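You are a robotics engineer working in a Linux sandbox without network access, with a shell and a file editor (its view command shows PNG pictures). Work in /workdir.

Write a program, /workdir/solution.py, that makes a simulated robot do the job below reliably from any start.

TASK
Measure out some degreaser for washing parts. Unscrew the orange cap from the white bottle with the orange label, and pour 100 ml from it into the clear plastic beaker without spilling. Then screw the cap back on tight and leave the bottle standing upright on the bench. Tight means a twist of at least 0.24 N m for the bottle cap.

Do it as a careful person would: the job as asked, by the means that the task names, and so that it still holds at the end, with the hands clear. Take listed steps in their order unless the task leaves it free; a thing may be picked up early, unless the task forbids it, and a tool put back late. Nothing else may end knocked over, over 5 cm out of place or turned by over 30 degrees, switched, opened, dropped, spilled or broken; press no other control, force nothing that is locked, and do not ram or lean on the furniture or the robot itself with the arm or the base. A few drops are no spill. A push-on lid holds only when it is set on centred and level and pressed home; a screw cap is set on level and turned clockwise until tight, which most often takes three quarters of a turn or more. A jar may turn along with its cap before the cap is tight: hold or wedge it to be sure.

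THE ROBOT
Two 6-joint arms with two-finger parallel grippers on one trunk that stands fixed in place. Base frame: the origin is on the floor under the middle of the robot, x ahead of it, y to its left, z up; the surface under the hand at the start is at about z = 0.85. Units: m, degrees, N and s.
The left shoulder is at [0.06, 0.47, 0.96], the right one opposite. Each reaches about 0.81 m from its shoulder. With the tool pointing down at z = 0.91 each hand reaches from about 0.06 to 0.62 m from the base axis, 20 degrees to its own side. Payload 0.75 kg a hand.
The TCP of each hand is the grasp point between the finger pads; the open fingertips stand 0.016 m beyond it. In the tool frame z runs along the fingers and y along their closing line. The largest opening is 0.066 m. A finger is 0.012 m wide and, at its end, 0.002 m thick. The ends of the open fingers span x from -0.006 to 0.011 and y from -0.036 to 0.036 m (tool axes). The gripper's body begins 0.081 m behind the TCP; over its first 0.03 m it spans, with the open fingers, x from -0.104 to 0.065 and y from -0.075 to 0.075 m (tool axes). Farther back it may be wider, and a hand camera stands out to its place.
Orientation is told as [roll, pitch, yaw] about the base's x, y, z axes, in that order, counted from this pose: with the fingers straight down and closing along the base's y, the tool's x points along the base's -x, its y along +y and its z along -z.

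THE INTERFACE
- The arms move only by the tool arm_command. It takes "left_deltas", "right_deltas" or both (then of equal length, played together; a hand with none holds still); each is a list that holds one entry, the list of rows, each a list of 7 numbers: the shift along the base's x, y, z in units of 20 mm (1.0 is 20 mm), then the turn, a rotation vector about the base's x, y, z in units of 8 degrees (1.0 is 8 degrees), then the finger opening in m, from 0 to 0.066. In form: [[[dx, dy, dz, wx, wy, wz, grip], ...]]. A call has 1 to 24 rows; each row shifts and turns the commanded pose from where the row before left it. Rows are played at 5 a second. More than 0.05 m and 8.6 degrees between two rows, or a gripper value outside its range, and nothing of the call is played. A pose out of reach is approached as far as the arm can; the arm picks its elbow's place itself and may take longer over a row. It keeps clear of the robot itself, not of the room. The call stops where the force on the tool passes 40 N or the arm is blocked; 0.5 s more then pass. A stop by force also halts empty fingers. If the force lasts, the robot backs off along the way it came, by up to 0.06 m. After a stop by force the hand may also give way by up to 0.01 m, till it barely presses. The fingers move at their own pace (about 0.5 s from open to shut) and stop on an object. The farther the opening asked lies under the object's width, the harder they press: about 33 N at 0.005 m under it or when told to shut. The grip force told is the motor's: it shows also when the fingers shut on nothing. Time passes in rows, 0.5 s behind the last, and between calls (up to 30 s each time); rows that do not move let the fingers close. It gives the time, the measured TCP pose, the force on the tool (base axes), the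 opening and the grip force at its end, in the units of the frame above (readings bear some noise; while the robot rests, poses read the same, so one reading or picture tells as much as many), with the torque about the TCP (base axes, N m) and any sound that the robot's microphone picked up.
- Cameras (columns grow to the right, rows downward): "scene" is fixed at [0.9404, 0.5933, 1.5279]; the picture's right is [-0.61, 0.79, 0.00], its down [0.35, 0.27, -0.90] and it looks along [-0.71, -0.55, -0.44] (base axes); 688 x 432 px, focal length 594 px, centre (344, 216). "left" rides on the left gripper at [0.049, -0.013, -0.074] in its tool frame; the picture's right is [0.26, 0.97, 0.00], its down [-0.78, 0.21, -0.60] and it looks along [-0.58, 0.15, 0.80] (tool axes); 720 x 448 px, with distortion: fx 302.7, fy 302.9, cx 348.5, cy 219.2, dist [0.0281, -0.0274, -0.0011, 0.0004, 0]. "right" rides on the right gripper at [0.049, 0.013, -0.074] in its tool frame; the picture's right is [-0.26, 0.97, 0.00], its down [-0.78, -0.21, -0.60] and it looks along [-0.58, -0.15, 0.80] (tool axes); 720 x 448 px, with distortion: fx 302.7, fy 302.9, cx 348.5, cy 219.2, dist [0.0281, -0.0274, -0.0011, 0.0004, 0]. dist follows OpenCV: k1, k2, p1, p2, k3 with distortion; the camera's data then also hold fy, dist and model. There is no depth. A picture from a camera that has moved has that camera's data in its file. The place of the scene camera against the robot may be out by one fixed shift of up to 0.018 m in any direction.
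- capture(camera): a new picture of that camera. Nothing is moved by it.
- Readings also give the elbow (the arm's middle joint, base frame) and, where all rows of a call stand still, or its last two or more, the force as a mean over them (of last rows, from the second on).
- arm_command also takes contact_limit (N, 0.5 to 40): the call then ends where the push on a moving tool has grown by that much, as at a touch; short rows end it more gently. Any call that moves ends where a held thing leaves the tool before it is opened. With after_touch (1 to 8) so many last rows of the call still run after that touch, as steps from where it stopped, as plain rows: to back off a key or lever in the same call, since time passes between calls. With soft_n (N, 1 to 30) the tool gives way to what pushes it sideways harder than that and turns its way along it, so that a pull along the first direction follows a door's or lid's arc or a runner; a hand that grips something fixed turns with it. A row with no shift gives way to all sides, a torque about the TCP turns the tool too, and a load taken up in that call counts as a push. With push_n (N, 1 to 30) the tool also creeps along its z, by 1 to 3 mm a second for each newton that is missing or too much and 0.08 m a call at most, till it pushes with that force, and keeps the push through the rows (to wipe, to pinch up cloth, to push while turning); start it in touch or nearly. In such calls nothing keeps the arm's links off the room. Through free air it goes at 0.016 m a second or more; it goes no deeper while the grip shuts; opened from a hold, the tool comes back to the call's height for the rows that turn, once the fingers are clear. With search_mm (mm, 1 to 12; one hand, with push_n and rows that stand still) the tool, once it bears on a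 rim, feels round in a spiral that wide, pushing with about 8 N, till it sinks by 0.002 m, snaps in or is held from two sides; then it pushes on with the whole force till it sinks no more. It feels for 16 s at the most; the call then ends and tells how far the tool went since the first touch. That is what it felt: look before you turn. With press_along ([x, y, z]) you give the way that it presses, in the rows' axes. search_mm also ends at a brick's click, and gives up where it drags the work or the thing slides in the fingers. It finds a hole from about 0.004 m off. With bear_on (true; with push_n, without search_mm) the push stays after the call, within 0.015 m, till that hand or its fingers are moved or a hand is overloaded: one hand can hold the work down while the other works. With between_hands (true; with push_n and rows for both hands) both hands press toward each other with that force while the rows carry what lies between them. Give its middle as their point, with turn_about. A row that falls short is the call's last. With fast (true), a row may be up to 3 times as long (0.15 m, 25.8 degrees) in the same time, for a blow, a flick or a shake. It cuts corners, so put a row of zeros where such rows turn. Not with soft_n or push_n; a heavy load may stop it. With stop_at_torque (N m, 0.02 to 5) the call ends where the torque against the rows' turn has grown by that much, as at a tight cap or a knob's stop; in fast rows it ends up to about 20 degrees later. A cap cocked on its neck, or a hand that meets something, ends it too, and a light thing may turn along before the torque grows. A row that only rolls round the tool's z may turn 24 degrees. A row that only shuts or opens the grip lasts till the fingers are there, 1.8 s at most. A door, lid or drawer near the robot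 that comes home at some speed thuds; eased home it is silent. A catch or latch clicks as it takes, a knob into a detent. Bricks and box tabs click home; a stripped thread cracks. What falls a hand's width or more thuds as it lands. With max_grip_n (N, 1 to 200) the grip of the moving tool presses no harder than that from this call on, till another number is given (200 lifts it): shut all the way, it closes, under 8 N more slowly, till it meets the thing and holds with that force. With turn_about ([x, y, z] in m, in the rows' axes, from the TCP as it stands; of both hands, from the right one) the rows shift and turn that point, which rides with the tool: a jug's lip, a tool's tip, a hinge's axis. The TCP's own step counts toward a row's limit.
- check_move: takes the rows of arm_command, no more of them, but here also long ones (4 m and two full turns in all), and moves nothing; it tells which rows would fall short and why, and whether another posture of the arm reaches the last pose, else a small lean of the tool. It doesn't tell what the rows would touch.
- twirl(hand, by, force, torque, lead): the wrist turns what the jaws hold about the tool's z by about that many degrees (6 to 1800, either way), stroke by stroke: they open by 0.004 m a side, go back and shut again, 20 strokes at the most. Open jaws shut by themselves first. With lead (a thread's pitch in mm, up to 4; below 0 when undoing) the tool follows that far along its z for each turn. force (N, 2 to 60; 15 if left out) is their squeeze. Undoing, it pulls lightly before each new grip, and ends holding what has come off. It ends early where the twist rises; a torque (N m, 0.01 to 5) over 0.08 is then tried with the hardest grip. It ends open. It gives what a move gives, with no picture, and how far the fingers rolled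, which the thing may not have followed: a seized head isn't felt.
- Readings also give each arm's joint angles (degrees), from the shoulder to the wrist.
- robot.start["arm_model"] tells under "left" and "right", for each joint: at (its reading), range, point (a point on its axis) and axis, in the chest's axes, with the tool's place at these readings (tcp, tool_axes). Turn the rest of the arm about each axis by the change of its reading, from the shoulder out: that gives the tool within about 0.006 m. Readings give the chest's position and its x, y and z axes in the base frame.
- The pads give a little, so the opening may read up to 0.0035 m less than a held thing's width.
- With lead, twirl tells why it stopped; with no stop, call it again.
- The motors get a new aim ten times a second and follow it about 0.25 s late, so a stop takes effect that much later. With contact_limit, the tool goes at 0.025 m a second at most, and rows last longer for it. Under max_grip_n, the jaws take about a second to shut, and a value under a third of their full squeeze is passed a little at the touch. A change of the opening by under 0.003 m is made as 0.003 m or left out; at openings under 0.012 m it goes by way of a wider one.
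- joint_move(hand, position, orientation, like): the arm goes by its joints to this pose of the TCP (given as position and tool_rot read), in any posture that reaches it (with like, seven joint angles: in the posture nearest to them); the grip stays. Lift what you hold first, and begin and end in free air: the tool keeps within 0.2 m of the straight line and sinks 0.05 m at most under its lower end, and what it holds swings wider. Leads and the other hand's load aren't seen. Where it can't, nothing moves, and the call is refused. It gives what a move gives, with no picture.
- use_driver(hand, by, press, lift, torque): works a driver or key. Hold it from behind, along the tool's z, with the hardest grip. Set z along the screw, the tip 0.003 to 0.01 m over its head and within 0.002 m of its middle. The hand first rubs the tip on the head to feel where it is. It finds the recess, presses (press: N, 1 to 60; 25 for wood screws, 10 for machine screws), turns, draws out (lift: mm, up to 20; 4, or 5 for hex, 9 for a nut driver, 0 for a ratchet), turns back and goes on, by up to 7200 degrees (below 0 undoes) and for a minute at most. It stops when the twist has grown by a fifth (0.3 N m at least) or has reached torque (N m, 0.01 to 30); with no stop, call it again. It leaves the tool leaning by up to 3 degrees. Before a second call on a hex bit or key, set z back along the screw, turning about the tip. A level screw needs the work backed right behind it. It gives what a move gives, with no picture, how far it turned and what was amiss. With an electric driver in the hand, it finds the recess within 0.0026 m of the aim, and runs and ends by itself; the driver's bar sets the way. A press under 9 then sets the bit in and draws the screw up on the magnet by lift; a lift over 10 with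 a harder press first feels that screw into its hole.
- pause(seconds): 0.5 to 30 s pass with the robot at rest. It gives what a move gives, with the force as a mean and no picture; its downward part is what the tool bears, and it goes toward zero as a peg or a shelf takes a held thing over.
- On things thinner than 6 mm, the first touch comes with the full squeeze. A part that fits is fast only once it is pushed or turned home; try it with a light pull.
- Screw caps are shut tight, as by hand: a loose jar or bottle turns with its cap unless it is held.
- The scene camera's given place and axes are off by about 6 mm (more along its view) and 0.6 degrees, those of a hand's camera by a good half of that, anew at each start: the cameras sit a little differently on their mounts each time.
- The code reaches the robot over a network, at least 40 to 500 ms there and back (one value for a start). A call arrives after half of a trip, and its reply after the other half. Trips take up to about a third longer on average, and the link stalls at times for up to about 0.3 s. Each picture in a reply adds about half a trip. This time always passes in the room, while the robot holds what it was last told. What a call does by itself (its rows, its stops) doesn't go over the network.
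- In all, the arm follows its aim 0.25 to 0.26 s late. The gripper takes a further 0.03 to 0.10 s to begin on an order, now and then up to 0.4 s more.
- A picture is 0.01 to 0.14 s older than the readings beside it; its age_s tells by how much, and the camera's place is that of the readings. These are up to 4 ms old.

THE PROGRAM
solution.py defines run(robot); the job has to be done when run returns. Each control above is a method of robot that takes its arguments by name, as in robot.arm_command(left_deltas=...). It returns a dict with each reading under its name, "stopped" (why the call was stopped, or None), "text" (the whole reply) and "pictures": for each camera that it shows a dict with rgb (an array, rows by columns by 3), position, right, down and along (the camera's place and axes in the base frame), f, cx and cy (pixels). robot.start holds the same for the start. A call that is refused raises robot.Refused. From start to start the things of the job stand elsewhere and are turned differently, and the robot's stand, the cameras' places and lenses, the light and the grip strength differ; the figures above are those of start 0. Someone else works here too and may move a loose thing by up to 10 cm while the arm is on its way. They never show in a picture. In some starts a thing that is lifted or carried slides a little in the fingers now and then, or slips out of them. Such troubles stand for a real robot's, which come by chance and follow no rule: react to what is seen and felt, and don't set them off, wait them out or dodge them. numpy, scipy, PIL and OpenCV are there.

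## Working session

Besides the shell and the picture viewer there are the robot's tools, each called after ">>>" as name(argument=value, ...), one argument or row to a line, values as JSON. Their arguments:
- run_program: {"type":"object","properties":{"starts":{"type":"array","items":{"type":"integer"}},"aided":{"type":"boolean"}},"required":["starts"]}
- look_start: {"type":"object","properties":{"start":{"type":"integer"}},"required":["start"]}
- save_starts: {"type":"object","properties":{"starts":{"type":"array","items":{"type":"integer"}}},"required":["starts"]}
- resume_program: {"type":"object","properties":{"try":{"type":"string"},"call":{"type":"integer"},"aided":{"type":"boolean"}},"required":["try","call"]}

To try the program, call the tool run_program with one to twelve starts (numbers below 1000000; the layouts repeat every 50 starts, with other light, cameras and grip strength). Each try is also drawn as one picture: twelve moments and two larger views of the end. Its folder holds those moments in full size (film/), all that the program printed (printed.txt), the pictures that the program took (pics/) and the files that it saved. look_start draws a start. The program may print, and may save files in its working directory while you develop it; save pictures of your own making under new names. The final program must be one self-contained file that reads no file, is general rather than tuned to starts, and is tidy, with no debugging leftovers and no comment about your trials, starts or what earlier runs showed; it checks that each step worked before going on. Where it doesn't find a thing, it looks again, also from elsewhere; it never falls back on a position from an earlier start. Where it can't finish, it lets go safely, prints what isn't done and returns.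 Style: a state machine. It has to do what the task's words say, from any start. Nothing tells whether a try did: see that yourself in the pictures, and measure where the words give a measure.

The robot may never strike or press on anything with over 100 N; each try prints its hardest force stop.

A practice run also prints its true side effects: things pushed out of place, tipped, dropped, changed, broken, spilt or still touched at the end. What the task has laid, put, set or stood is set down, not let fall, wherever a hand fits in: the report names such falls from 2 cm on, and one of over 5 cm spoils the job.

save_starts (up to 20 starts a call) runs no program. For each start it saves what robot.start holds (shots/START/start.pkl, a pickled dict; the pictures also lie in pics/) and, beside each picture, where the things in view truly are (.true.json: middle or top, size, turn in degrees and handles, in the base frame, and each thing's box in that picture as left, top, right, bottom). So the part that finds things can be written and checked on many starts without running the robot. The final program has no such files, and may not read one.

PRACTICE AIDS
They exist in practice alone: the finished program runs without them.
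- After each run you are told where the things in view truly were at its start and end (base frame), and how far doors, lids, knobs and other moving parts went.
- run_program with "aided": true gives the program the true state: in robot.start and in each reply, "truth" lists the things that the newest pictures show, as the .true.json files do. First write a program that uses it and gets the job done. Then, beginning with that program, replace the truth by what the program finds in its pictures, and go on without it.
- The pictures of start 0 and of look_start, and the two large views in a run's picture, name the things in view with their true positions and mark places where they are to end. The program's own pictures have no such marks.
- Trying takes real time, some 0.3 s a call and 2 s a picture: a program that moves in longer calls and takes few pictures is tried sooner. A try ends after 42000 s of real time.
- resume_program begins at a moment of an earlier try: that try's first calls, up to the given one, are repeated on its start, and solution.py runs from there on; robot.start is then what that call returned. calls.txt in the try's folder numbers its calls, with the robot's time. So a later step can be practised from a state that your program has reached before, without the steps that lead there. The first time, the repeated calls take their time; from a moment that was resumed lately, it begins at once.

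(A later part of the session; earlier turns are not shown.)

```bash
cd /workdir && cat src/a_head.py src/b_view.py
```

```text
"""Pour 100 ml of degreaser from the capped bottle into the beaker, then close the bottle.

The right hand holds and tips the bottle. The left hand works the cap, and its camera
watches the level. The arms' readings are some degrees off, so every fine move is made
from what the camera of a hand sees. Lengths are in m, angles in degrees, volumes in ml.
"""
import math
from functools import cache, cached_property

import cv2
import numpy as np
from scipy.optimize import least_squares
from scipy.spatial.transform import Rotation

UP = np.array([0.0, 0.0, 1.0])
BENCH = 0.85

# The things are solids of revolution: (height over the foot, radius).
BODY = ((0.0, 0.0308), (0.004, 0.0338), (0.126, 0.0338), (0.132, 0.0328), (0.163, 0.0156))
RING = ((0.1707, 0.0166), (0.1727, 0.0166))
NECK = ((0.1727, 0.014), (0.188, 0.014))
CAP = ((0.175, 0.017), (0.190, 0.017), (0.191, 0.016))
BODY_RADIUS, MOUTH, BORE, CAP_MIDDLE, CAP_TOP = 0.034, 0.188, 0.0128, 0.183, 0.191
BEAKER = ((0.0, 0.041), (0.090, 0.042))
BEAKER_TOP = ((0.088, 0.045), (0.090, 0.045))
RIM, RIM_RADIUS = 0.089, 0.0415


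# ---------------------------------------------------------------- geometry

def norm(v):
    return float(np.linalg.norm(v))


def unit(v):
    return np.asarray(v, float) / norm(v)


def turn(vector):
    """Rotation matrix of a rotation vector."""
    return Rotation.from_rotvec(np.asarray(vector, float), degrees=True).as_matrix()


def turn_of(matrix):
    return Rotation.from_matrix(matrix).as_rotvec(degrees=True)


def swing(a, b):
    """The least rotation that takes direction a to direction b."""
    axis = np.cross(a, b)
    return turn(axis / max(norm(axis), 1e-9) * angle(a, b))


def angle(a, b):
    return math.degrees(math.atan2(norm(np.cross(a, b)), float(np.dot(a, b))))


def heading(degrees):
    return np.array([math.cos(math.radians(degrees)), math.sin(math.radians(degrees)), 0.0])


def bearing(v):
    return math.degrees(math.atan2(v[1], v[0]))


def circle(height, radius, count=48):
    a = np.linspace(0, 2 * np.pi, count, endpoint=False)
    return np.c_[radius * np.cos(a), radius * np.sin(a), np.full(count, height)]


def finger(side, width):
    """The corners of a finger in the tool's frame."""
    sections = ((0.016, 0.006, 0.003), (-0.030, 0.016, 0.024), (-0.062, 0.024, 0.045))
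    return np.array([(x, side * (width / 2 + y), z) for z, half, thick in sections for x in (-half, half) for y in (0, thick)])


class Pose:
    """A place p and axes R. For a thing, p is the middle of its foot and z its axis."""

    def __init__(self, p, R=None):
        self.p = np.array(p, float)
        self.R = np.eye(3) if R is None else np.array(R, float)

    def __matmul__(self, other):
        return Pose(self.place(other.p), self.R @ other.R)

    @property
    def axis(self):
        return self.R[:, 2]

    @property
    def inverse(self):
        return Pose(-self.R.T @ self.p, self.R.T)

    def place(self, local):
        return np.asarray(local, float) @ self.R.T + self.p

    def at(self, height):
        return self.p + height * self.axis

    def shifted(self, by):
        return Pose(self.p + by, self.R)

    def turned(self, rotation, about=None):
        about = self.p if about is None else about
        return Pose(about + rotation @ (self.p - about), rotation @ self.R)


# ---------------------------------------------------------------- pictures

def blur(image, sigma):
    return cv2.GaussianBlur(image, (0, 0), sigma)


def sample(image, uv):
    """Values of an image at pixel places of any shape; places outside take the edge's."""
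    flat = np.nan_to_num(uv.reshape(-1, 2)).astype(np.float32)
    rows = -(-len(flat) // 1024)
    grid = np.resize(flat, (rows, 1024, 2))
    values = cv2.remap(image, grid, None, cv2.INTER_LINEAR, borderMode=cv2.BORDER_REPLICATE)
    return values.reshape(-1, *image.shape[2:])[:len(flat)].reshape(*uv.shape[:-1], *image.shape[2:])


class View:
    """A picture with its camera. Pixels where 'hidden' is set tell nothing."""

    def __init__(self, picture, tool=None, width=0.0):
        self.rgb = picture["rgb"][..., :3].astype(np.float32)
        self.eye = np.array(picture["position"], float)
        self.axes = np.array([picture[k] for k in ("right", "down", "along")], float)
        self.focal = np.array([picture["f"], picture.get("fy", picture["f"])], float)
        self.centre = np.array([picture["cx"], picture["cy"]], float) - 0.5
        self.dist = np.array(picture.get("dist", np.zeros(5)), float)
        self.hidden = np.zeros(self.rgb.shape[:2], np.float32)
        self.tool, self.on_hand = tool, tool is not None
        self.doubt = 0.06 if self.on_hand else 0.01
        if self.on_hand:
            for side in (1, -1):
                self.hide(tool.place(finger(side, width)), 7)

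    def pinhole(self, points):
        c = (np.asarray(points) - self.eye) @ self.axes.T
        return c[..., :2] / np.maximum(c[..., 2:], 1e-3)

    def project(self, points):
        xy = self.pinhole(points)
        x, y = np.moveaxis(xy / np.maximum(np.linalg.norm(xy, axis=-1, keepdims=True) / 4, 1), -1, 0)
        k1, k2, p1, p2, k3 = self.dist
        r = np.minimum(x * x + y * y, 2.2)
        gain = 1 + r * (k1 + r * (k2 + r * k3))
        bent = np.stack([x * gain + 2 * p1 * x * y + p2 * (r + 2 * x * x),
                         y * gain + p1 * (r + 2 * y * y) + 2 * p2 * x * y], -1)
        return bent * self.focal + self.centre

    def rays(self, uv):
        flat = (np.reshape(uv, (-1, 1, 2)) - self.centre) / self.focal
        xy = cv2.undistortPoints(flat, np.eye(3), self.dist)[:, 0]
        rays = np.c_[xy, np.ones(len(xy))] @ self.axes
        return rays / np.linalg.norm(rays, axis=1, keepdims=True)

    def shows(self, uv, margin=2):
        rows, columns = self.hidden.shape
        inside = ((uv >= margin) & (uv <= np.array([columns, rows]) - 1 - margin)).all(-1)
        return inside & (sample(self.hidden, uv) < 0.5)

    def hide(self, points, margin=3):
        """Marks the convex outline of these points as hidden."""
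        hull = cv2.convexHull(np.round(self.project(points)).astype(np.int32))
        cv2.fillConvexPoly(self.hidden, hull, 1.0)
        cv2.polylines(self.hidden, [hull], True, 1.0, 2 * margin)

    @cached_property
    def smooth(self):
        return blur(self.rgb, 0.7)

    @cached_property
    def redness(self):
        """High on the cap, ring and label; nil or less on the bench, on white and on black."""
        red, green, blue = np.moveaxis(self.smooth, 2, 0)
        return red - green - 0.9 * np.maximum(green - blue, 0)

    @cached_property
    def orange(self):
        return self.redness / (self.smooth[..., 0] + 50)

    @cached_property
    def bright(self):
        return self.smooth.max(2)

    @cached_property
    def pale(self):
        """The log of the weakest colour: high on white things, low on the bench."""
        return np.log(self.smooth.min(2) + 20)

    @cached_property
    def tones(self):
        return np.dstack([np.log(self.smooth + 30), 2.5 * self.orange])


# ---------------------------------------------------------------- fitting outlines
# A contour is (points in the thing's frame, their outward normals in the picture, cue).
# A cue tells how much the picture looks like that contour along the normals.

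def across(image, uv, normal, steps, width=1):
    tangent = normal[:, ::-1] * [1, -1]
    line = uv[:, None] + steps[None, :, None] * normal[:, None]
    return np.mean([sample(image, line + k * tangent[:, None]) for k in range(-width, width + 1)], 0)


def orange_edge(view, uv, normal, steps):
    light = sample(view.smooth, uv - 2 * normal)[:, :1] + 50
    return (across(view.redness, uv, normal, steps - 1.2) - across(view.redness, uv, normal, steps + 1.2)) / (0.1 * light)


def any_edge(view, uv, normal, steps):
    step = across(view.tones, uv, normal, steps - 1.2, 3) - across(view.tones, uv, normal, steps + 1.2, 3)
    return np.linalg.norm(step, axis=-1) / 0.25


def dark_inside(view, uv, normal, steps):
    return (across(view.bright, uv, normal, steps + 1, 2) - across(view.bright, uv, normal, steps - 1, 2)) / 40


def white_line(view, uv, normal, steps):
    sides = np.maximum(across(view.pale, uv, normal, steps - 3, 2), across(view.pale, uv, normal, steps + 3, 2))
    return (across(view.pale, uv, normal, steps, 2) - sides) / 0.3


@cache
def surface(profile):
    heights, radii = np.array(profile).T
    levels = np.union1d(heights, np.arange(heights[0], heights[-1], 0.012))
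    return np.vstack([circle(level, np.interp(level, heights, radii), 72) for level in levels])


def silhouette(view, pose, profile):
    """The corners of a convex part's outline, in order, in the thing's frame."""
    local = surface(profile)
    xy = view.pinhole(pose.place(local))
    near = np.linalg.norm(xy, axis=1) < 2
    if near.sum() < 3:
        return local[:3]
    return local[near][cv2.convexHull((xy[near] * 1000).astype(np.float32), returnPoints=False)[:, 0]]


def outline(view, pose, profile, cue, count=64, behind=()):
    """The outline of a convex part, less what falls within the parts that 'behind' lists."""
    corners = silhouette(view, pose, profile)
    corners = np.vstack([corners, corners[0]])
    run = np.r_[0, np.cumsum(np.linalg.norm(np.diff(view.project(pose.place(corners)), axis=0), axis=1))] + 1e-9
    places = np.linspace(0, run[-1], count, endpoint=False)

    def along(where):
        return np.column_stack([np.interp(where % run[-1], run, corners[:, k]) for k in range(3)])

    points = along(places)
    tangent = view.project(pose.place(along(places + 1.5))) - view.project(pose.place(along(places - 1.5)))
    return trimmed(view, pose, (points, normals(view.project(pose.place(points)), tangent), cue), behind)


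def hoop(view, pose, height, radius, cue, count=64, behind=()):
    """A circle round the thing's axis."""
    points = circle(height, radius, count)
    uv = view.project(pose.place(points))
    return trimmed(view, pose, (points, normals(uv, np.roll(uv, 1, 0) - np.roll(uv, -1, 0)), cue), behind)


def normals(uv, tangent, inside=None):
    normal = tangent[:, ::-1] * [1, -1] / np.maximum(np.linalg.norm(tangent, axis=1, keepdims=True), 1e-9)
    return normal * np.sign(((uv - (uv.mean(0) if inside is None else inside)) * normal).sum())


def trimmed(view, pose, contour, profiles):
    points, normal, cue = contour
    uv = view.project(pose.place(points))
    keep = view.shows(uv)
    for profile in profiles:
        hull = view.project(pose.place(silhouette(view, pose, profile))).astype(np.float32)
        keep &= np.array([cv2.pointPolygonTest(hull, (float(u), float(v)), True) < -1.5 for u, v in uv])
    return points[keep], normal[keep], cue


def trace(view, pose, contours, reach):
    """For each contour point: where its cue peaks within reach pixels, and how surely."""
    steps = np.arange(-reach, reach + 0.01, 0.5)
    rows = []
    for points, normal, cue in contours:
        if len(points):
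            uv = view.project(pose.place(points))
            response = cue(view, uv, normal, steps)
            best = np.clip((response * (1 - 0.3 * (steps / reach) ** 2)).argmax(1), 1, len(steps) - 2)
            before, peak, after = (response[np.arange(len(uv)), best + k] for k in (-1, 0, 1))
            offset = steps[best] + 0.5 * np.clip((after - before) / np.maximum(4 * peak - 2 * before - 2 * after, 1e-6), -1, 1)
            rows.append(np.c_[points, normal, uv + offset[:, None] * normal, offset, np.clip(peak, 0, 1)])
    rows = np.vstack(rows) if rows else np.zeros((0, 9))
    return rows[:, :3], rows[:, 3:5], rows[:, 5:7], rows[:, 7], rows[:, 8]


def support(view, pose, contours):
    """The share of the contours that the picture bears out."""
    *_, offset, sure = trace(view, pose, contours, 3)
    return float(np.mean((abs(offset) < 1.5) * sure)) if len(sure) >= 12 else 0.0


def fit(view, pose, contours_of, pivot, reaches, slack=0.05, rise=0.05, lean=0.0, prior=None):
    """Moves a thing's pose till its contours lie on the picture's.

    slack, rise and lean tell how far the point at height 'pivot' may be off the prior's
    sideways and upward, and its axis off the prior's direction.
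    """
    prior = pose if prior is None else prior
    for reach in reaches:
        points, normal, target, _, sure = trace(view, pose, contours_of(pose), reach)
        if len(points) < 8:
            break
        scale = max(0.6, reach / 4)

        def moved(x, start=pose):
            tilt = start.R @ [x[3], x[4], 0] if lean else np.zeros(3)
            return start.turned(turn(tilt), start.at(pivot)).shifted(x[:3] / 1000)

        def misfit(x):
            trial = moved(x)
            miss = ((view.project(trial.place(points)) - target) * normal).sum(1) / scale
            drift = (trial.at(pivot) - prior.at(pivot)) / [slack, slack, rise]
            tilt = np.degrees(trial.axis - prior.axis) / lean if lean else x[3:]
            return np.r_[0.6 * sure * np.sign(miss) * np.sqrt(np.log1p(miss ** 2)), drift, tilt]

        pose = moved(least_squares(misfit, np.zeros(5), diff_step=None, max_nfev=12).x)
    return pose


def best_of(view, contours, trials, count=1):
    """The trial poses at which the picture bears the contours out best, give or take two pixels."""
    places, axes = np.array([t.p for t in trials]), np.array([t.R for t in trials])
    score = np.zeros(len(trials))
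    for points, normal, cue in contours:
        if len(points):
            uv = view.project(np.einsum("nij,mj->nmi", axes, points) + places[:, None]).reshape(-1, 2)
            response = cue(view, uv, np.tile(normal, (len(trials), 1)), np.array([-1.5, 0, 1.5])).max(1)
            score += (np.clip(response, 0, 1) * view.shows(uv)).reshape(len(trials), -1).mean(1)
    return [trials[k] for k in np.argsort(-score)[:count]]


def leaned(pose, pivot, most, step):
    """The pose, leaned every way about the point at height 'pivot'."""
    steps = np.arange(-most, most + 0.01, step)
    return [pose.turned(turn(pose.R @ [a, b, 0]), pose.at(pivot))
            for a in steps for b in steps if math.hypot(a, b) <= most + step / 2]


def slid(view, pose, pivot, most):
    """The pose, shifted every way across the line of sight, in steps of a few pixels."""
    sight = pose.at(pivot) - view.eye
    side = unit(np.cross(sight, view.axes[1]))
    down = unit(np.cross(sight, side))
    steps = np.arange(-most, most + 1e-6, max(2.5 * norm(sight) / view.focal[0], most / 20))
    return [pose.shifted(a * side + b * down) for a in steps for b in steps]
```

```bash
cd /workdir && cat src/c_find.py src/e_arms.py
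```

```text
# ---------------------------------------------------------------- finding the things

def body(view, pose, top):
    points, normal, cue = outline(view, pose, BODY, any_edge, 140, [top])
    keep = points[:, 2] < BODY[-1][0] - 0.002
    return points[keep], normal[keep], cue


def from_below(view, pose):
    return (view.eye - pose.at(BODY[-1][0])) @ pose.axis < 0


def closed_bottle(view, pose):
    top = RING[:1] + CAP
    return [outline(view, pose, top, orange_edge, 56, [BODY] if from_below(view, pose) else []),
            body(view, pose, top)]


def open_bottle(view, pose):
    if from_below(view, pose):
        return [outline(view, pose, RING, orange_edge, 48, [BODY, NECK]), body(view, pose, RING + NECK[1:])]
    return [outline(view, pose, RING, orange_edge, 48, [NECK]), body(view, pose, RING + NECK[1:]),
            hoop(view, pose, MOUTH, BORE, dark_inside, 32)]


def loose_cap(view, pose):
    return [outline(view, pose, CAP, orange_edge, 72)]


def beaker(view, pose):
    return [hoop(view, pose, RIM, RIM_RADIUS, white_line, 72), outline(view, pose, BEAKER, any_edge, 96, [BEAKER_TOP])]


def orange_spots(view):
    """Places of what could be the cap, judged by colour and size."""
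    spots = []
    for level in (0.085, 0.13, 0.18):
        mask = cv2.morphologyEx((view.orange > level).astype(np.uint8), cv2.MORPH_OPEN, np.ones((3, 3)))
        for edge in cv2.findContours(mask, cv2.RETR_EXTERNAL, cv2.CHAIN_APPROX_NONE)[0]:
            if cv2.contourArea(edge) > 60:
                rays = view.rays(edge[:, 0].astype(float))
                middle = unit(rays.max(0) + rays.min(0))
                spot = view.eye + middle * 0.0195 / np.linalg.norm(np.cross(rays, middle), axis=1).max()
                if all(norm(spot - other) > 0.06 * norm(spot - view.eye) for other in spots):
                    spots.append(spot)
    return spots


def whiteness(view, pose):
    """The share of the bottle's shoulder, on the camera's side, that looks white."""
    points = pose.place(np.vstack([circle(0.140, 0.028, 24), circle(0.148, 0.024, 24)]))
    outward = points - pose.at(0.144)
    uv = view.project(points[outward @ (view.eye - pose.at(0.144)) > 0])
    colours = sample(view.smooth, uv[view.shows(uv)]) if view.shows(uv).sum() > 5 else np.zeros((1, 3))
    return float(np.mean((colours.min(1) > 0.62 * colours.max(1)) & (colours.max(1) > 60)))


def find_bottle(view):
    """The pose of the capped bottle standing in view, or None."""
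    best, found = 0.0, None
    for spot in orange_spots(view):
        distance, rise = norm(spot - view.eye), BENCH + CAP_MIDDLE - spot[2]
        if abs(rise) > 0.03 + 0.15 * distance:
            continue
        if not view.on_hand:
            spot = spot + (spot - view.eye) * rise / (spot - view.eye)[2]
        if not in_work_area(spot):
            continue
        prior = Pose([spot[0], spot[1], BENCH])
        pose = fit(view, Pose(spot - CAP_MIDDLE * UP), lambda p: closed_bottle(view, p)[:1], CAP_MIDDLE,
                   (7, 4, 2), 0.3, view.doubt * distance, prior=prior)
        if support(view, pose, closed_bottle(view, pose)[:1]) < 0.3:
            continue
        if view.on_hand:
            pose = best_of(view, closed_bottle(view, pose)[1:], leaned(pose, CAP_MIDDLE, 12, 1.5))[0]
        pose = fit(view, pose, lambda p: closed_bottle(view, p), CAP_MIDDLE,
                   (4, 3, 2), 0.3, view.doubt * distance, 8 if view.on_hand else 0.5, prior)
        contours = closed_bottle(view, pose)
        cap, white = (support(view, pose, [c]) for c in contours)
        merit = cap + white + whiteness(view, pose)
        if len(contours[0][0]) >= 28 and cap > 0.65 and white > 0.4 and merit > max(best, 2.15):
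            best, found = merit, pose
    return found


def in_work_area(point):
    return 0.18 < point[0] < 0.72 and -0.45 < point[1] < 0.40


def find_beaker(view, near=None):
    """The pose of the beaker, by its white rim; None if it isn't in view."""
    ridges = np.clip((blur(view.pale, 0.8) - blur(view.pale, 2.5)) / 0.15, -0.5, 1) * (1 - view.hidden)
    ridges = blur(ridges, 0.8)
    spans = ((0.2, 0.7), (-0.42, 0.25)) if near is None else [(c - 0.13, c + 0.13) for c in near[:2]]
    heights = np.arange(-0.03, 0.031, 0.01) if view.on_hand else [0.0]
    grid = np.stack(np.meshgrid(*(np.arange(a, b, 0.003) for a, b in spans), BENCH + np.array(heights)), -1).reshape(-1, 3)
    grid = grid[view.shows(view.project(grid + RIM * UP), 0)]
    if not len(grid):
        return None
    score = 0
    for point in circle(RIM, RIM_RADIUS, 28):
        score = score + sample(ridges, view.project(grid + point))
    best, found = 0.0, None
    for _ in range(5):
        pose = prior = Pose(grid[score.argmax()])
        score[np.linalg.norm(grid - pose.p, axis=1) < 0.02] = -np.inf
        rise = view.doubt * norm(pose.p - view.eye)
        pose = fit(view, pose, lambda p: beaker(view, p)[:1], RIM, (5, 3, 2), 0.05, rise, 4 if view.on_hand else 0.5, prior)
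        rim = beaker(view, pose)[:1]
        inner, outer = ([hoop(view, pose, RIM, RIM_RADIUS * k, white_line, 72)] for k in (0.8, 1.2))
        merit = support(view, pose, rim) - 0.5 * (support(view, pose, inner) + support(view, pose, outer))
        if len(rim[0][0]) >= 30 and merit > best:
            best, found = merit, pose
    return found if best > (0.6 if view.on_hand else 0.4) else None


def refind(view, guess, contours_of, pivot, slide=0.012, lean=6.0):
    """The pose of a thing that is known to lie about at 'guess', and the support of each contour."""
    pose = best_of(view, contours_of(view, guess), slid(view, guess, pivot, slide))[0]
    pose = fit(view, pose, lambda p: contours_of(view, p), pivot, (6, 4), slide, slide, lean, guess)
    pose = best_of(view, contours_of(view, pose), leaned(pose, pivot, lean, 1.0))[0]
    pose = fit(view, pose, lambda p: contours_of(view, p), pivot, (4, 3, 2, 2), slide, slide, lean, guess)
    return pose, [support(view, pose, [contour]) for contour in contours_of(view, pose)]


def finger_edges(view, tool):
    """The edges of the open fingers' ends, as the hand's own camera sees them."""
    contours = []
    for side in (1, -1):
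        outer, inner = np.array([[0.0055, side * 0.0352, 0.0224], [-0.0055, side * 0.0352, 0.0224]])
        lines = (outer + np.outer(np.linspace(0.002, 0.030, 24), [0.221, side * 0.374, -1]),
                 outer + np.outer(np.linspace(0.15, 0.85, 8), inner - outer),
                 inner + np.outer(np.linspace(0.003, 0.035, 24), [-0.196, 0, -1]))
        middle = view.project(tool.place([0, side * 0.042, -0.01]))
        for points in lines:
            uv = view.project(tool.place(points))
            contours.append((points, normals(uv, np.gradient(uv, axis=0), middle)))
    return [(*map(np.vstack, zip(*contours)), dark_inside)]


def camera_error(view, tool):
    """How far a hand's camera sits from its given place (tool axes), and how well the picture bears that out."""
    steps = np.arange(-0.010, 0.0101, 0.001)
    trials = [tool.shifted(tool.R @ [x, y, z]) for x in steps for y in steps for z in (-0.005, 0, 0.005)]
    seen = best_of(view, finger_edges(view, tool), trials)[0]
    seen = fit(view, seen, lambda p: finger_edges(view, p), 0, (8, 5, 3, 2), 0.005, 0.005, prior=tool)
    return -tool.inverse.place(seen.p), support(view, seen, finger_edges(view, seen))


# ---------------------------------------------------------------- arms

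SHOULDER = {"left": np.array([0.06, 0.47, 0.96]), "right": np.array([0.06, -0.47, 0.96])}
UPPER_ARM, FOREARM, HAND, ELBOW_SET = 0.3059, 0.300, 0.200, 11.31
JOINT_LIMITS = np.array([(-175, 175), (-104, 70), (-90, 90), (22, 178), (-175, 175), (-105, 126), (-175, 175)])
WRIST_BEND = {"left": 1, "right": -1}
DOWN = np.diag([-1.0, 1.0, -1.0])
OPEN = 0.066


class Setback(Exception):
    """A step did not work."""


def pointing(azimuth, pitch, roll=0.0):
    """Tool axes with the fingers toward 'azimuth', 'pitch' below level, rolled about their own line."""
    return turn(azimuth * UP) @ turn([0, pitch - 90, 0]) @ DOWN @ turn(roll * UP)


def joints_for(side, pose):
    """The joint angles at a tool pose, in the posture that this arm works in; None if out of reach."""
    wrist = pose.at(-HAND) - SHOULDER[side]
    cosine = (wrist @ wrist - UPPER_ARM ** 2 - FOREARM ** 2) / (2 * UPPER_ARM * FOREARM)
    if abs(cosine) > 1:
        return None
    elbow = math.acos(cosine)
    upper = angle(wrist, UP) - math.degrees(math.atan2(FOREARM * math.sin(elbow), UPPER_ARM + FOREARM * cosine))
    forearm = turn(bearing(wrist) * UP) @ turn([0, upper + math.degrees(elbow), 0])
    hand = forearm.T @ pose.R
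    twist, bend, roll = bearing(hand[:, 2]), angle(hand[:, 2], UP), bearing(hand[2] * [-1, 1, 0])
    if WRIST_BEND[side] < 0:
        twist, bend, roll = twist + 180, -bend, roll + 180
    mirror = -WRIST_BEND[side]
    angles = [mirror * bearing(wrist), upper - ELBOW_SET, 0, math.degrees(elbow) + ELBOW_SET, mirror * twist, bend, mirror * roll]
    return (np.array(angles) + 180) % 360 - 180


def room(side, pose):
    """Degrees left at a tool pose to the nearest joint limit, or to a straight wrist, where the arm sticks."""
    angles = joints_for(side, pose)
    if angles is None:
        return -90.0
    return min((angles - JOINT_LIMITS[:, 0]).min(), (JOINT_LIMITS[:, 1] - angles).min(),
               abs(angles[5]) - 6, 110 - abs(angles[4]))


def between(a, b, count):
    """Poses along the straight way from a to b."""
    spin = turn_of(b.R @ a.R.T)
    return [Pose(a.p + t * (b.p - a.p), turn(t * spin) @ a.R) for t in np.linspace(0, 1, count)]


class Arm:
    """One arm. Its soft joints leave the tool off its aim, so goals are reached by the readings."""

    def __init__(self, rig, side):
        self.rig, self.side = rig, side
        self.aim = self.pose
        self.opening = OPEN if self.read("grip_force") < 5 else 0.0
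        self.camera_error, self.camera_known = np.zeros(3), 0.5

    def read(self, name):
        return self.rig.readings[f"{self.side}_{name}"]

    @property
    def pose(self):
        return Pose(self.read("position"), Rotation.from_euler("xyz", self.read("tool_rot"), degrees=True).as_matrix() @ DOWN)

    @property
    def width(self):
        return self.read("gripper_width")

    @property
    def wrist(self):
        return self.read("joint angles")[6]

    def look(self):
        """A picture of this hand's camera, whose true place is taken from where it sees the open fingers."""
        self.rig.call("pause", seconds=0.5)
        picture, tool = self.rig.picture(self.side), self.pose
        if self.camera_known < 0.85 and self.opening == OPEN and self.width > OPEN - 0.0005:
            error, known = camera_error(View(picture), tool)
            if known > self.camera_known:
                self.camera_error, self.camera_known = error, known
        return View({**picture, "position": picture["position"] + tool.R @ self.camera_error}, tool, self.width)

    def play(self, shift, spin, count, **options):
        """Shifts and turns the aim in so many rows. False if the arm was stopped or fell short."""
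        row = [float(x) for x in (*np.asarray(shift) / count / 0.02, *np.asarray(spin) / count / 8, self.opening)]
        for done in range(0, count, 24):
            reply = self.rig.call("arm_command", **{f"{self.side}_deltas": [[row] * min(24, count - done)]}, **options)
            if reply["stopped"] or "out of reach" in reply["text"]:
                self.aim = self.pose
                return False
        self.aim = self.aim.turned(turn(spin)).shifted(shift)
        return True

    def nudge(self, shift, spin=(0.0, 0.0, 0.0), pace=0.01, **options):
        """Moves the aim by 'pace' a row at most."""
        count = math.ceil(max(norm(shift) / pace, norm(spin) / min(8.0, 400 * pace), 1))
        return self.play(shift, spin, count, **options)

    def go(self, goal, pace=0.02, within=0.004, tries=4):
        """Goes straight to a pose in free air, till the readings lie within so much of it."""
        for _ in range(tries):
            shift, spin = goal.p - self.pose.p, turn_of(goal.R @ self.pose.R.T)
            if norm(shift) < within and norm(spin) < 400 * within:
                break
            if not self.nudge(shift, spin, pace):
                raise Setback(f"the {self.side} arm was stopped on its way")

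    def roll(self, degrees, advance=0.0, rate=20.0, **options):
        """Turns the wrist alone about the tool's z and moves along it."""
        return self.play(advance * self.aim.axis, degrees * self.aim.axis, math.ceil(abs(degrees) / rate), **options)

    def swing_to(self, goal):
        """Goes by the joints, which also gets the wrist into its working posture."""
        turned = Rotation.from_matrix(goal.R @ DOWN).as_euler("xyz", degrees=True)
        self.rig.call("joint_move", hand=self.side, position=goal.p.tolist(), orientation=turned.tolist(),
                      like=joints_for(self.side, goal).tolist())
        self.aim = goal

    def grip(self, opening):
        self.opening = opening
        self.play(np.zeros(3), np.zeros(3), 3)


class Rig:
    """The robot with its latest readings."""

    def __init__(self, robot):
        self.robot, self.readings = robot, dict(robot.start)
        self.left, self.right = Arm(self, "left"), Arm(self, "right")

    def call(self, name, **arguments):
        try:
            reply = getattr(self.robot, name)(**arguments)
        except self.robot.Refused as refusal:
            raise Setback(f"{name} was refused: {refusal}") from None
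        self.readings.update(reply)
        return reply

    def picture(self, camera):
        return self.call("capture", camera=camera)["pictures"][camera]

    def scene(self):
        return View(self.picture("scene"))
```

```bash
cd /workdir && cat src/f_plan.py src/g_job.py dev/hook.py dev/e2.py dev/mk.sh dev/vis.py
```

```text
# ---------------------------------------------------------------- planning

GRIP_HEIGHT = 0.104
NEAREST_STAND = 0.385
LEFT_REACH = 0.44
CAMERA = np.array([0.0486, -0.0129, -0.0741])


def block(xs, ys, zs):
    return np.stack(np.meshgrid(*(np.linspace(a, b, math.ceil((b - a) / 0.02) + 1) for a, b in (xs, ys, zs))), -1).reshape(-1, 3)


HAND_SHAPE = np.vstack([finger(1, OPEN), finger(-1, OPEN), finger(1, OPEN) * [1, 0.8, 0.75], finger(-1, OPEN) * [1, 0.8, 0.75],
                        block((-0.036, 0.036), (-0.075, 0.075), (-0.111, -0.07)),
                        block((-0.104, 0.065), (-0.035, 0.035), (-0.111, -0.07)),
                        block((-0.04, 0.04), (-0.045, 0.045), (-0.25, -0.111))])


def gap_to(beaker_at, points):
    """The least distance from some points to the beaker."""
    beside = np.linalg.norm(points[:, :2] - beaker_at[:2], axis=1) - RIM_RADIUS
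    return float(np.hypot(np.maximum(beside, 0), np.maximum(points[:, 2] - BENCH - RIM, 0)).min())


def side_grip(place, azimuth, height=GRIP_HEIGHT, back=0.0):
    """The right tool's pose, level, at a bottle that stands at 'place'."""
    return Pose([place[0], place[1], BENCH + height] - back * heading(azimuth), pointing(azimuth, 0))


def berth(place, beaker_at):
    """(cost, azimuth) of the best way for the right hand to hold a bottle at 'place'; None if there is none."""
    straight = bearing(place - SHOULDER["right"])
    options = []
    for azimuth in straight + np.arange(-60, 41, 4):
        poses = [side_grip(place, azimuth, *at) for at in ((GRIP_HEIGHT, 0), (0.175, 0), (0.175, 0.08))]
        gap = gap_to(beaker_at, poses[0].place(HAND_SHAPE))
        ease = min(room("right", pose) for pose in poses)
        if gap > 0.008 and ease > 4 and poses[2].at(-HAND)[0] > 0.10:
            options.append((abs(azimuth - straight + 8) / 40 + 80 * max(0.04 - gap, 0) + max(14 - ease, 0) / 8, azimuth))
    return min(options, default=None)


def stand_for(bottle_at, beaker_at, to_room, to_left):
    """(place, azimuth) where both hands can work on the bottle, clear of the beaker and of the bench's edge.

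    Places are as the right arm reads them; the shifts take them to the room's and to the left arm's.
    """
    xs = np.arange(min(bottle_at[0], NEAREST_STAND - to_room[0]), 0.47, 0.012)
    options = []
    for x, y in [bottle_at[:2]] + [(x, y) for x in xs for y in np.arange(0.08, 0.25, 0.012)]:
        place = np.array([x, y, BENCH])
        stretch = norm((place + to_left - SHOULDER["left"])[:2]) - LEFT_REACH
        way = berth(place, beaker_at) if -0.06 < stretch < 0.02 or not options and stretch < 0 else None
        if way and norm((place - beaker_at)[:2]) > 0.12:
            distance = norm((place - bottle_at)[:2])
            options.append((way[0] + 8 * distance + (distance > 0) + 80 * max(stretch, 0), len(options), place, way[1]))
    if not options:
        raise Setback("no place is free where both hands reach the bottle")
    return min(options)[2:]


def gazing(eye, point, ray, up):
    """The left tool's pose with its camera at 'eye', 'point' along 'ray' and upward toward 'up' (tool axes)."""
    def frame(ahead, above):
        side = unit(np.cross(ahead, above))
        return np.c_[unit(ahead), side, np.cross(unit(ahead), side)]

    axes = frame(np.subtract(point, eye), UP) @ frame(ray, up).T
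    return Pose(eye - axes @ CAMERA, axes)


# ---------------------------------------------------------------- the job

WRIST_END, CAP_GRIP = 165, 0.002
WATCH_RAY = (-0.25, 0.05, 1.0)
WATCHES = (((0.26, 0.34, 1.26), (0.45, 0.03, 0.93)), ((0.30, 0.20, 1.28), (0.45, -0.20, 0.90)),
           ((0.28, 0.40, 1.30), (0.45, 0.18, 0.93)), ((0.38, 0.28, 1.22), (0.42, -0.08, 0.90)))


class Job:
    """The state machine. Each state is a method that checks its own work and returns the next state.

    Each arm reads the same spot differently. Places are kept as the right arm reads them.
    """

    def __init__(self, robot):
        self.rig = Rig(robot)
        self.left, self.right = self.rig.left, self.rig.right
        self.bottle = None            # the standing bottle
        self.beaker_at = None
        self.to_room = np.zeros(3)    # from the right arm's places to the scene camera's
        self.to_left = None           # from the right arm's places to the left arm's
        self.azimuth = None           # from where the right hand holds the bottle
        self.held = None              # the bottle in the right tool's frame
        self.stand = None             # the right tool's pose when the bottle stands for the work on its cap
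        self.cap = None               # the cap in the left tool's frame, told as the bottle that it would close

    # ------------------------------------------------------------ looking

    def watch(self, number=0):
        """Takes the left hand up and out of the way, to where it overlooks the bench."""
        eye, point = WATCHES[number]
        goal = gazing(np.array(eye), point, WATCH_RAY, (-1, 0, 0))
        if norm(goal.p - self.left.pose.p) > 0.03:
            self.left.swing_to(goal)

    def views(self):
        """Pictures to search in, from ever more places."""
        yield self.rig.scene()
        for number in range(len(WATCHES)):
            self.watch(number)
            yield self.left.look()
            if number % 2:
                yield self.rig.scene()

    def survey(self):
        self.watch()
        bottle = beaker = None
        for view in self.views():
            bottle, beaker = bottle or find_bottle(view), beaker or find_beaker(view)
            if bottle and beaker:
                self.bottle = Pose([*(bottle.at(CAP_MIDDLE) - self.to_room)[:2], BENCH])
                self.beaker_at = beaker.at(RIM) - self.to_room
                self.watch()
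                return self.approach
        raise Setback("the bottle is not to be seen" if bottle is None else "the beaker is not to be seen")

    def check_beaker(self):
        """Looks where the beaker stands now, measured from the bottle. If it is hidden, it is taken to have stayed."""
        for look in (self.rig.scene, self.left.look):
            view = look()
            bottle, beaker = find_bottle(view), find_beaker(view, self.beaker_at)
            shift = self.to_room
            if bottle and norm((bottle.at(CAP_MIDDLE) - self.bottle.at(CAP_MIDDLE))[:2]) < 0.06:
                shift = (bottle.at(CAP_MIDDLE) - self.bottle.at(CAP_MIDDLE)) * [1, 1, 0]
            if not view.on_hand:
                self.beaker_at, self.to_room = self.beaker_at + self.to_room - shift, shift
            if beaker:
                self.beaker_at = beaker.at(RIM) - shift
                return

    # ------------------------------------------------------------ taking the bottle

    def hover(self, azimuth, height, back, within):
        """Brings the right hand to a place by the bottle and looks. Returns how far the cap was from where it was thought."""
        cap = self.bottle.at(CAP_MIDDLE)
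        goal = side_grip(cap, azimuth, cap[2] - BENCH - CAP_MIDDLE + height, back)
        self.right.go(goal.turned(swing(UP, self.bottle.axis)), 0.02 if back else 0.01, within, 6)
        seen = find_bottle(self.right.look())
        if seen is None:
            raise Setback("the right hand does not see the bottle")
        self.bottle = seen if back < 0.1 else Pose(seen.at(CAP_MIDDLE) - CAP_MIDDLE * UP)
        return norm(seen.at(CAP_MIDDLE) - cap)

    def approach(self):
        if self.right.read("joint angles")[5] > 0:
            self.right.swing_to(Pose([0.42, -0.27, 1.11], pointing(28, 0)))
        straight = bearing(self.bottle.p - SHOULDER["right"]) - 8
        self.right.go(side_grip(self.bottle.p, straight, 0.245, 0.2), 0.04, 0.02)
        self.hover(straight, 0.18, 0.2, 0.008)
        return self.straddle if self.hover(self.choose_way(), 0.175, 0.08, 0.004) < 0.025 else self.approach

    def choose_way(self):
        self.check_beaker()
        way = berth(self.bottle.p, self.beaker_at)
        if way is None:
            raise Setback("the right hand has no way to the bottle")
        return way[1]

    def straddle(self):
        """The bottle is as wide as the open fingers, so they go round its neck and slide down over the shoulder."""
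        self.azimuth = self.choose_way()
        if self.hover(self.azimuth, 0.175, 0.08, 0.004) > 0.012:
            return self.approach
        self.hover(self.azimuth, 0.170, 0.0, 0.003)
        for _ in range(3):
            if self.hover(self.azimuth, 0.150, 0.0, 0.0015) < 0.002:
                break
        return self.grasp

    def grasp(self):
        start, neck = self.right.pose, self.bottle.at(0.150)
        for drop in (0.023, 0.150 - GRIP_HEIGHT):
            self.right.go(Pose(neck - drop * UP, start.R), 0.005, 0.003, 3)
        self.right.grip(0.0)
        self.held = Pose([GRIP_HEIGHT, 0, 0], turn([0, -90, 0]))
        self.check_hold(closed_bottle)
        self.stand = self.right.pose
        self.bottle = Pose([*self.stand.p[:2], BENCH])
        self.bench = (self.stand @ self.held).p[2]
        return self.bring

    def check_hold(self, contours_of):
        """Sees whether and how the bottle lies in the right hand."""
        if not 0.056 < self.right.width < 0.0655:
            raise Setback("the bottle is not in the right hand")
        view = self.right.look()
        seen, (top, white) = refind(view, view.tool @ self.held, contours_of, 0.15)
        if white > 0.4:
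            self.held = view.tool.inverse @ seen

    def bring(self):
        """Stands the bottle where the left hand reaches its cap from above."""
        self.check_beaker()
        to_left = self.to_room if self.to_left is None else self.to_left
        place, azimuth = stand_for(self.bottle.p, self.beaker_at, self.to_room, to_left)
        if norm(place - self.bottle.p) > 0.005:
            start = self.right.pose
            self.stand = start.turned(turn((azimuth - self.azimuth) * UP)).shifted(place - self.bottle.p)
            self.azimuth = azimuth
            load = np.vstack([HAND_SHAPE, self.held.place(surface(BODY))])
            free = min(gap_to(self.beaker_at, pose.place(load)) for pose in between(start, self.stand, 8)) > 0.012
            lift = (0.018 if free else 0.11) * UP
            self.right.go(start.shifted(lift), 0.01, 0.006)
            self.right.go(self.stand.shifted(lift), 0.015, 0.006)
            self.set_down(closed_bottle)
        return self.centre

    def set_down(self, contours_of):
        """Lowers the bottle at its stand till the bench bears it, and lets it settle upright."""
        self.check_hold(contours_of)
        level = self.bench + self.held.p[0]
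        self.right.go(Pose([*self.stand.p[:2], level + 0.014], self.stand.R), 0.008, 0.004)
        heights = [self.right.pose.p[2]]
        while len(heights) < 3 or heights[-3] - heights[-1] > 0.002 or heights[-1] > level + 0.012:
            if len(heights) > 20:
                raise Setback("the bottle does not come down on the bench")
            self.right.nudge(-0.004 * UP, pace=0.004)
            heights.append(self.right.pose.p[2])
        self.right.grip(OPEN)
        self.right.grip(0.0)
        self.check_hold(contours_of)
        self.stand = self.right.pose
        self.bottle = Pose([*self.stand.p[:2], BENCH])
        self.bench = (self.stand @ self.held).p[2]

    # ------------------------------------------------------------ taking the cap off

    def in_line(self, bottle, height):
        """The left tool's pose on the bottle's axis at some height, rolled as it is now."""
        now = self.left.pose
        return Pose(bottle.at(height), swing(now.axis, -bottle.axis) @ now.R)

    def sight_cap(self):
        seen = find_bottle(self.left.look())
        if seen is None:
            raise Setback("the left hand does not see the cap")
        return seen

    def centre(self):
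        """Brings the open left hand over the cap."""
        place = self.bottle.p + (self.to_room if self.to_left is None else self.to_left)
        above = place + (CAP_TOP + 0.075) * UP - 0.02 * heading(bearing(place - SHOULDER["left"]))
        self.left.go(Pose(above, pointing(bearing(place - SHOULDER["left"]), 82)), 0.03, 0.01)
        seen = self.sight_cap()
        known, self.to_left = self.to_left is not None, (seen.at(CAP_TOP) - self.bottle.p) * [1, 1, 0]
        if not known and room("left", self.in_line(seen, CAP_TOP + 0.04)) < 12:
            return self.bring
        self.left.go(self.in_line(seen, CAP_TOP + 0.04), 0.015, 0.004)
        return self.unscrew

    def take_cap(self, wrist):
        """Shuts the left hand on the cap, along the bottle's axis and with the wrist at some angle."""
        self.left.roll(self.left.wrist - wrist)
        seen = self.sight_cap()
        if self.left.pose.p[2] > seen.at(CAP_TOP + 0.025)[2]:
            self.left.go(self.in_line(seen, CAP_TOP + 0.022), 0.01, 0.002)
            seen = self.sight_cap()
        for _ in range(4):
            goal = self.in_line(seen, CAP_TOP + CAP_GRIP)
            if norm(goal.p - self.left.pose.p) < 0.0012 and angle(goal.axis, self.left.pose.axis) < 0.8:
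                break
            self.left.go(goal, 0.006, 0.0008, 6)
            seen = self.sight_cap()
        self.cap = self.left.pose.inverse @ seen
        self.left.grip(0.0)
        if not 0.026 < self.left.width < 0.037:
            raise Setback("the left hand missed the cap")

    def unscrew(self):
        self.take_cap(-WRIST_END)
        self.left.roll(-2 * WRIST_END, -0.0025, 15)
        return None


# ======== dev hook
import pickle, time
np.set_printoptions(precision=4, suppress=True, linewidth=220)
TRUTH={}
_call=Rig.call
def call(self,name,**a):
    r=_call(self,name,**a); self.n=getattr(self,'n',0)+1
    if 'truth' in r: TRUTH.update({t['name']:t for t in r['truth']})
    if r.get('stopped') or 'out of reach' in r['text']: print(f'  [{self.n}] !!',name,[l for l in r['text'].split('\n') if 'stop' in l or 'reach' in l])
    return r
Rig.call=call
def tr():
    return ' '.join(f"{k[:1]}{n[-3:]}={TRUTH[n]['centre']}/{TRUTH[n]['tilt']}/{TRUTH[n]['yaw']:.0f}" for k,n in (('','degreaser bottle'),('','bottle cap'),('','wash beaker')) if n in TRUTH)
def st(arm): return f"{arm.side} p={arm.pose.p} aim-p={np.round((arm.aim.p-arm.pose.p)*1000)} w={arm.width} q={arm.read('joint angles')}"
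def log(job,*a): print(f"[{getattr(job.rig,'n',0)} t={job.rig.readings['time_s']}]",*a)
def wrap(name,after=None):
    f=getattr(Job,name)
    def g(self,*a,**k):
        r=f(self,*a,**k); log(self,name,after(self,r) if after else ''); return r
    g.__name__=name; setattr(Job,name,g)
def save(job,tag):
    pickle.dump({k:v for k,v in vars(job).items() if k not in('rig','left','right')}|{'aims':(job.left.aim,job.right.aim)},open(f'{tag}.pkl','wb'))
wrap('survey',lambda j,r:f'{j.bottle.p} {j.beaker_at} {tr()}')
wrap('hover',lambda j,r:f'err={r*1000:.1f} cap={j.bottle.at(CAP_MIDDLE)} ax={j.bottle.axis} {st(j.right)}')
wrap('check_beaker',lambda j,r:f'{j.beaker_at} to_room={j.to_room}')
wrap('check_hold',lambda j,r:f'held={j.held.at(GRIP_HEIGHT)*1000} ax={j.held.axis} {st(j.right)} {tr()}')
wrap('sight_cap',lambda j,r:f'in tool {j.left.pose.inverse.place(r.at(CAP_TOP))*1000} {j.left.pose.R.T@r.axis} cam={j.left.camera_error*1000} {j.left.camera_known:.2f} {st(j.left)}')
wrap('take_cap',lambda j,r:f'{st(j.left)} gf={j.left.read("grip_force")} {tr()}')
def run(robot):
    j=Job(robot); s=j.survey
    while s: s=s()
    L=j.left; print(j.right.camera_error,j.right.camera_known)
    v=L.look(); log(j,'turned',st(L),tr()); save(j,'turned')
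    p=L.pose
    for h in (.012,.025,.04,.055):
        L.go(p.shifted(h*UP),.005,.002,3); v=L.look(); log(j,'lift',h,st(L),tr())
    save(j,'off')
#!/bin/bash
cat /workdir/src/*.py "$@" > /workdir/solution.py
for _f in sorted(__import__('glob').glob('/workdir/src/[a-d]_*.py')): exec(open(_f).read())
exec(open('/workdir/dev/util.py').read())
np.set_printoptions(precision=4, suppress=True, linewidth=200)
def draw(view,pose,contours,box=None,size=500,pad=12):
    uv=np.vstack([view.project(pose.place(c[0])) for c in contours if len(c[0])])
    if box is None:
        lo,hi=uv.min(0)-pad,uv.max(0)+pad; c=(lo+hi)/2; r=(hi-lo).max()/2
    else: c,r=np.array(box[:2]),box[2]
    k=size/(2*r); A=np.array([[k,0,-k*(c[0]-r)],[0,k,-k*(c[1]-r)]])
    im=cv2.warpAffine(view.rgb.astype(np.uint8),A,(size,size),flags=cv2.INTER_CUBIC)
    for p in uv: cv2.circle(im,tuple(int(round(x*16)) for x in A@[*p,1]),20,(0,255,0),-1,cv2.LINE_AA,4)
    return im
R0=np.diag([-1.,1,-1])
MOUNT={h:Pose([.0486,s*.0133,-.074],np.array([[-s*.256,.9667,0],[-.7762,-s*.2055,-.596],[-.5763,-s*.1526,.803]]).T) for h,s in (('left',-1),('right',1))}
def vw(f,w=.066):
    c=load(f); h=f[:-4].split('_')[-1]
    if h=='scene': return View(c)
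    return View(c,Pose(c['position'],np.array([c['right'],c['down'],c['along']]).T)@MOUNT[h].inverse,w)
```

```bash
cd /workdir && cut -c1-330 runs/015_start0/printed.txt | head -40; ls runs/015_start0/pics; cat runs/015_start0/calls.txt | cut -c1-100 | tail -30; cat dev/util.py dev/mont.py
```

```text
[2 t=1.4] survey [ 0.4748 -0.0372  0.85  ] [ 0.5234 -0.1766  0.9581] tle=[0.462, -0.044, 0.944]/0/11 cap=[0.462, -0.044, 1.033]/0/11 ker=[0.512, -0.183, 0.895]/0/-12
solution.py:974: UserWarning: Gimbal lock detected. Setting third angle to zero since it is not possible to uniquely determine all angles.
  while s: s=s()
[7 t=10.7] hover err=49.5 cap=[ 0.4332 -0.0215  1.0548] ax=[0. 0. 1.] right p=[ 0.3174 -0.1596  1.0349] aim-p=[-1. -0. -0.] w=0.0659 q=[61.9, -7.1, 0.0, 147.7, 29.7, -54.9, -18.2]
[8 t=10.7] check_beaker [ 0.4817 -0.1612  0.9578] to_room=[ 0.0415 -0.0157 -0.    ]
[12 t=16.8] hover err=10.6 cap=[ 0.4426 -0.0257  1.052 ] ax=[-0.0309 -0.0093  0.9995] right p=[ 0.3617 -0.0556  1.0478] aim-p=[1. 2. 6.] w=0.0659 q=[69.5, 11.8, 0.0, 118.3, 55.9, -56.3, -39.4]
[13 t=16.8] check_beaker [ 0.492  -0.1641  0.9579] to_room=[ 0.0313 -0.0128 -0.    ]
[16 t=20.9] hover err=0.9 cap=[ 0.4417 -0.0259  1.052 ] ax=[-0.0406 -0.0132  0.9991] right p=[ 0.3687 -0.0549  1.0436] aim-p=[0. 3. 7.] w=0.0659 q=[70.5, 15.6, 0.0, 115.2, 59.7, -61.9, -41.0]
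Traceback (most recent call last):
  File "solution.py", line 974, in run
    while s: s=s()
               ~^^
  File "solution.py", line 833, in straddle
    self.hover(self.azimuth, 0.170, 0.0, 0.003)
    ~~~~~~~~~~^^^^^^^^^^^^^^^^^^^^^^^^^^^^^^^^^
  File "solution.py", line 962, in g
    r=f(self,*a,**k); log(self,name,after(self,r) if after else ''); return r
  File "solution.py", line 809, in hover
    raise Setback("the right hand does not see the bottle")
<run_path>.Setback: the right hand does not see the bottle
000_left.json
000_left.png
000_right.json
000_right.png
000_scene.json
000_scene.png
002_scene.json
002_scene.png
008_right.json
008_right.png
009_scene.json
009_scene.png
013_right.json
013_right.png
015_scene.json
015_scene.png
018_right.json
018_right.png
025_right.json
025_right.png
1 1.4 s joint_move
2 1.7 s capture
3 6.1 s joint_move
4 7.7 s arm_command
5 9.4 s arm_command
6 10.7 s pause
7 11.0 s capture
8 11.8 s capture
9 14.4 s arm_command
10 15.4 s arm_command
11 16.8 s pause
12 17.1 s capture
13 17.8 s capture
14 19.6 s arm_command
15 20.9 s pause
16 21.2 s capture
17 24.3 s arm_command
18 25.4 s arm_command
19 26.4 s arm_command
20 27.4 s arm_command
21 28.8 s pause
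22 29.1 s capture
import json,glob,pickle,numpy as np,cv2
from PIL import Image
def load(f):
    c=json.load(open(f[:-4]+'.json'))
    c={k:(np.array(v) if isinstance(v,list) else v) for k,v in c.items()}
    c['rgb']=np.array(Image.open(f).convert('RGB')); return c
def truth(s): return {t['name']:t for c in('scene','left','right') for t in json.load(open(f'shots/{s}/pics/000_{c}.true.json'))['things']}
def sheet(ims,cols,out='dev/v.png'):
    h=max(i.shape[0] for i in ims); w=max(i.shape[1] for i in ims)
    M=np.zeros((h*((len(ims)+cols-1)//cols),w*cols,3),np.uint8)
    for k,i in enumerate(ims): M[(k//cols)*h:(k//cols)*h+i.shape[0],(k%cols)*w:(k%cols)*w+i.shape[1]]=i if i.ndim==3 else i[...,None]
    Image.fromarray(M).save(out)
import sys,glob
from PIL import Image, ImageDraw
# mont.py out cols scale files...
out,cols,sc=sys.argv[1],int(sys.argv[2]),float(sys.argv[3]); fs=sys.argv[4:]
w,h=int(720*sc),int(448*sc)
M=Image.new('RGB',(w*cols,h*((len(fs)+cols-1)//cols)))
for i,f in enumerate(fs):
    im=Image.open(f).convert('RGB'); im=im.resize((int(im.width*sc),int(im.height*sc)),Image.LANCZOS)
    ImageDraw.Draw(im).text((4,4),'/'.join(f.split('/')[-3::2]),fill=(0,255,0))
    M.paste(im,((i%cols)*w,(i//cols)*h))
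M.save(out)
```

```bash
cd /workdir && python dev/mont.py dev/v.png 2 1 runs/015_start0/pics/0{08,13,18,25}_right.png
```

```text
(no output)
```

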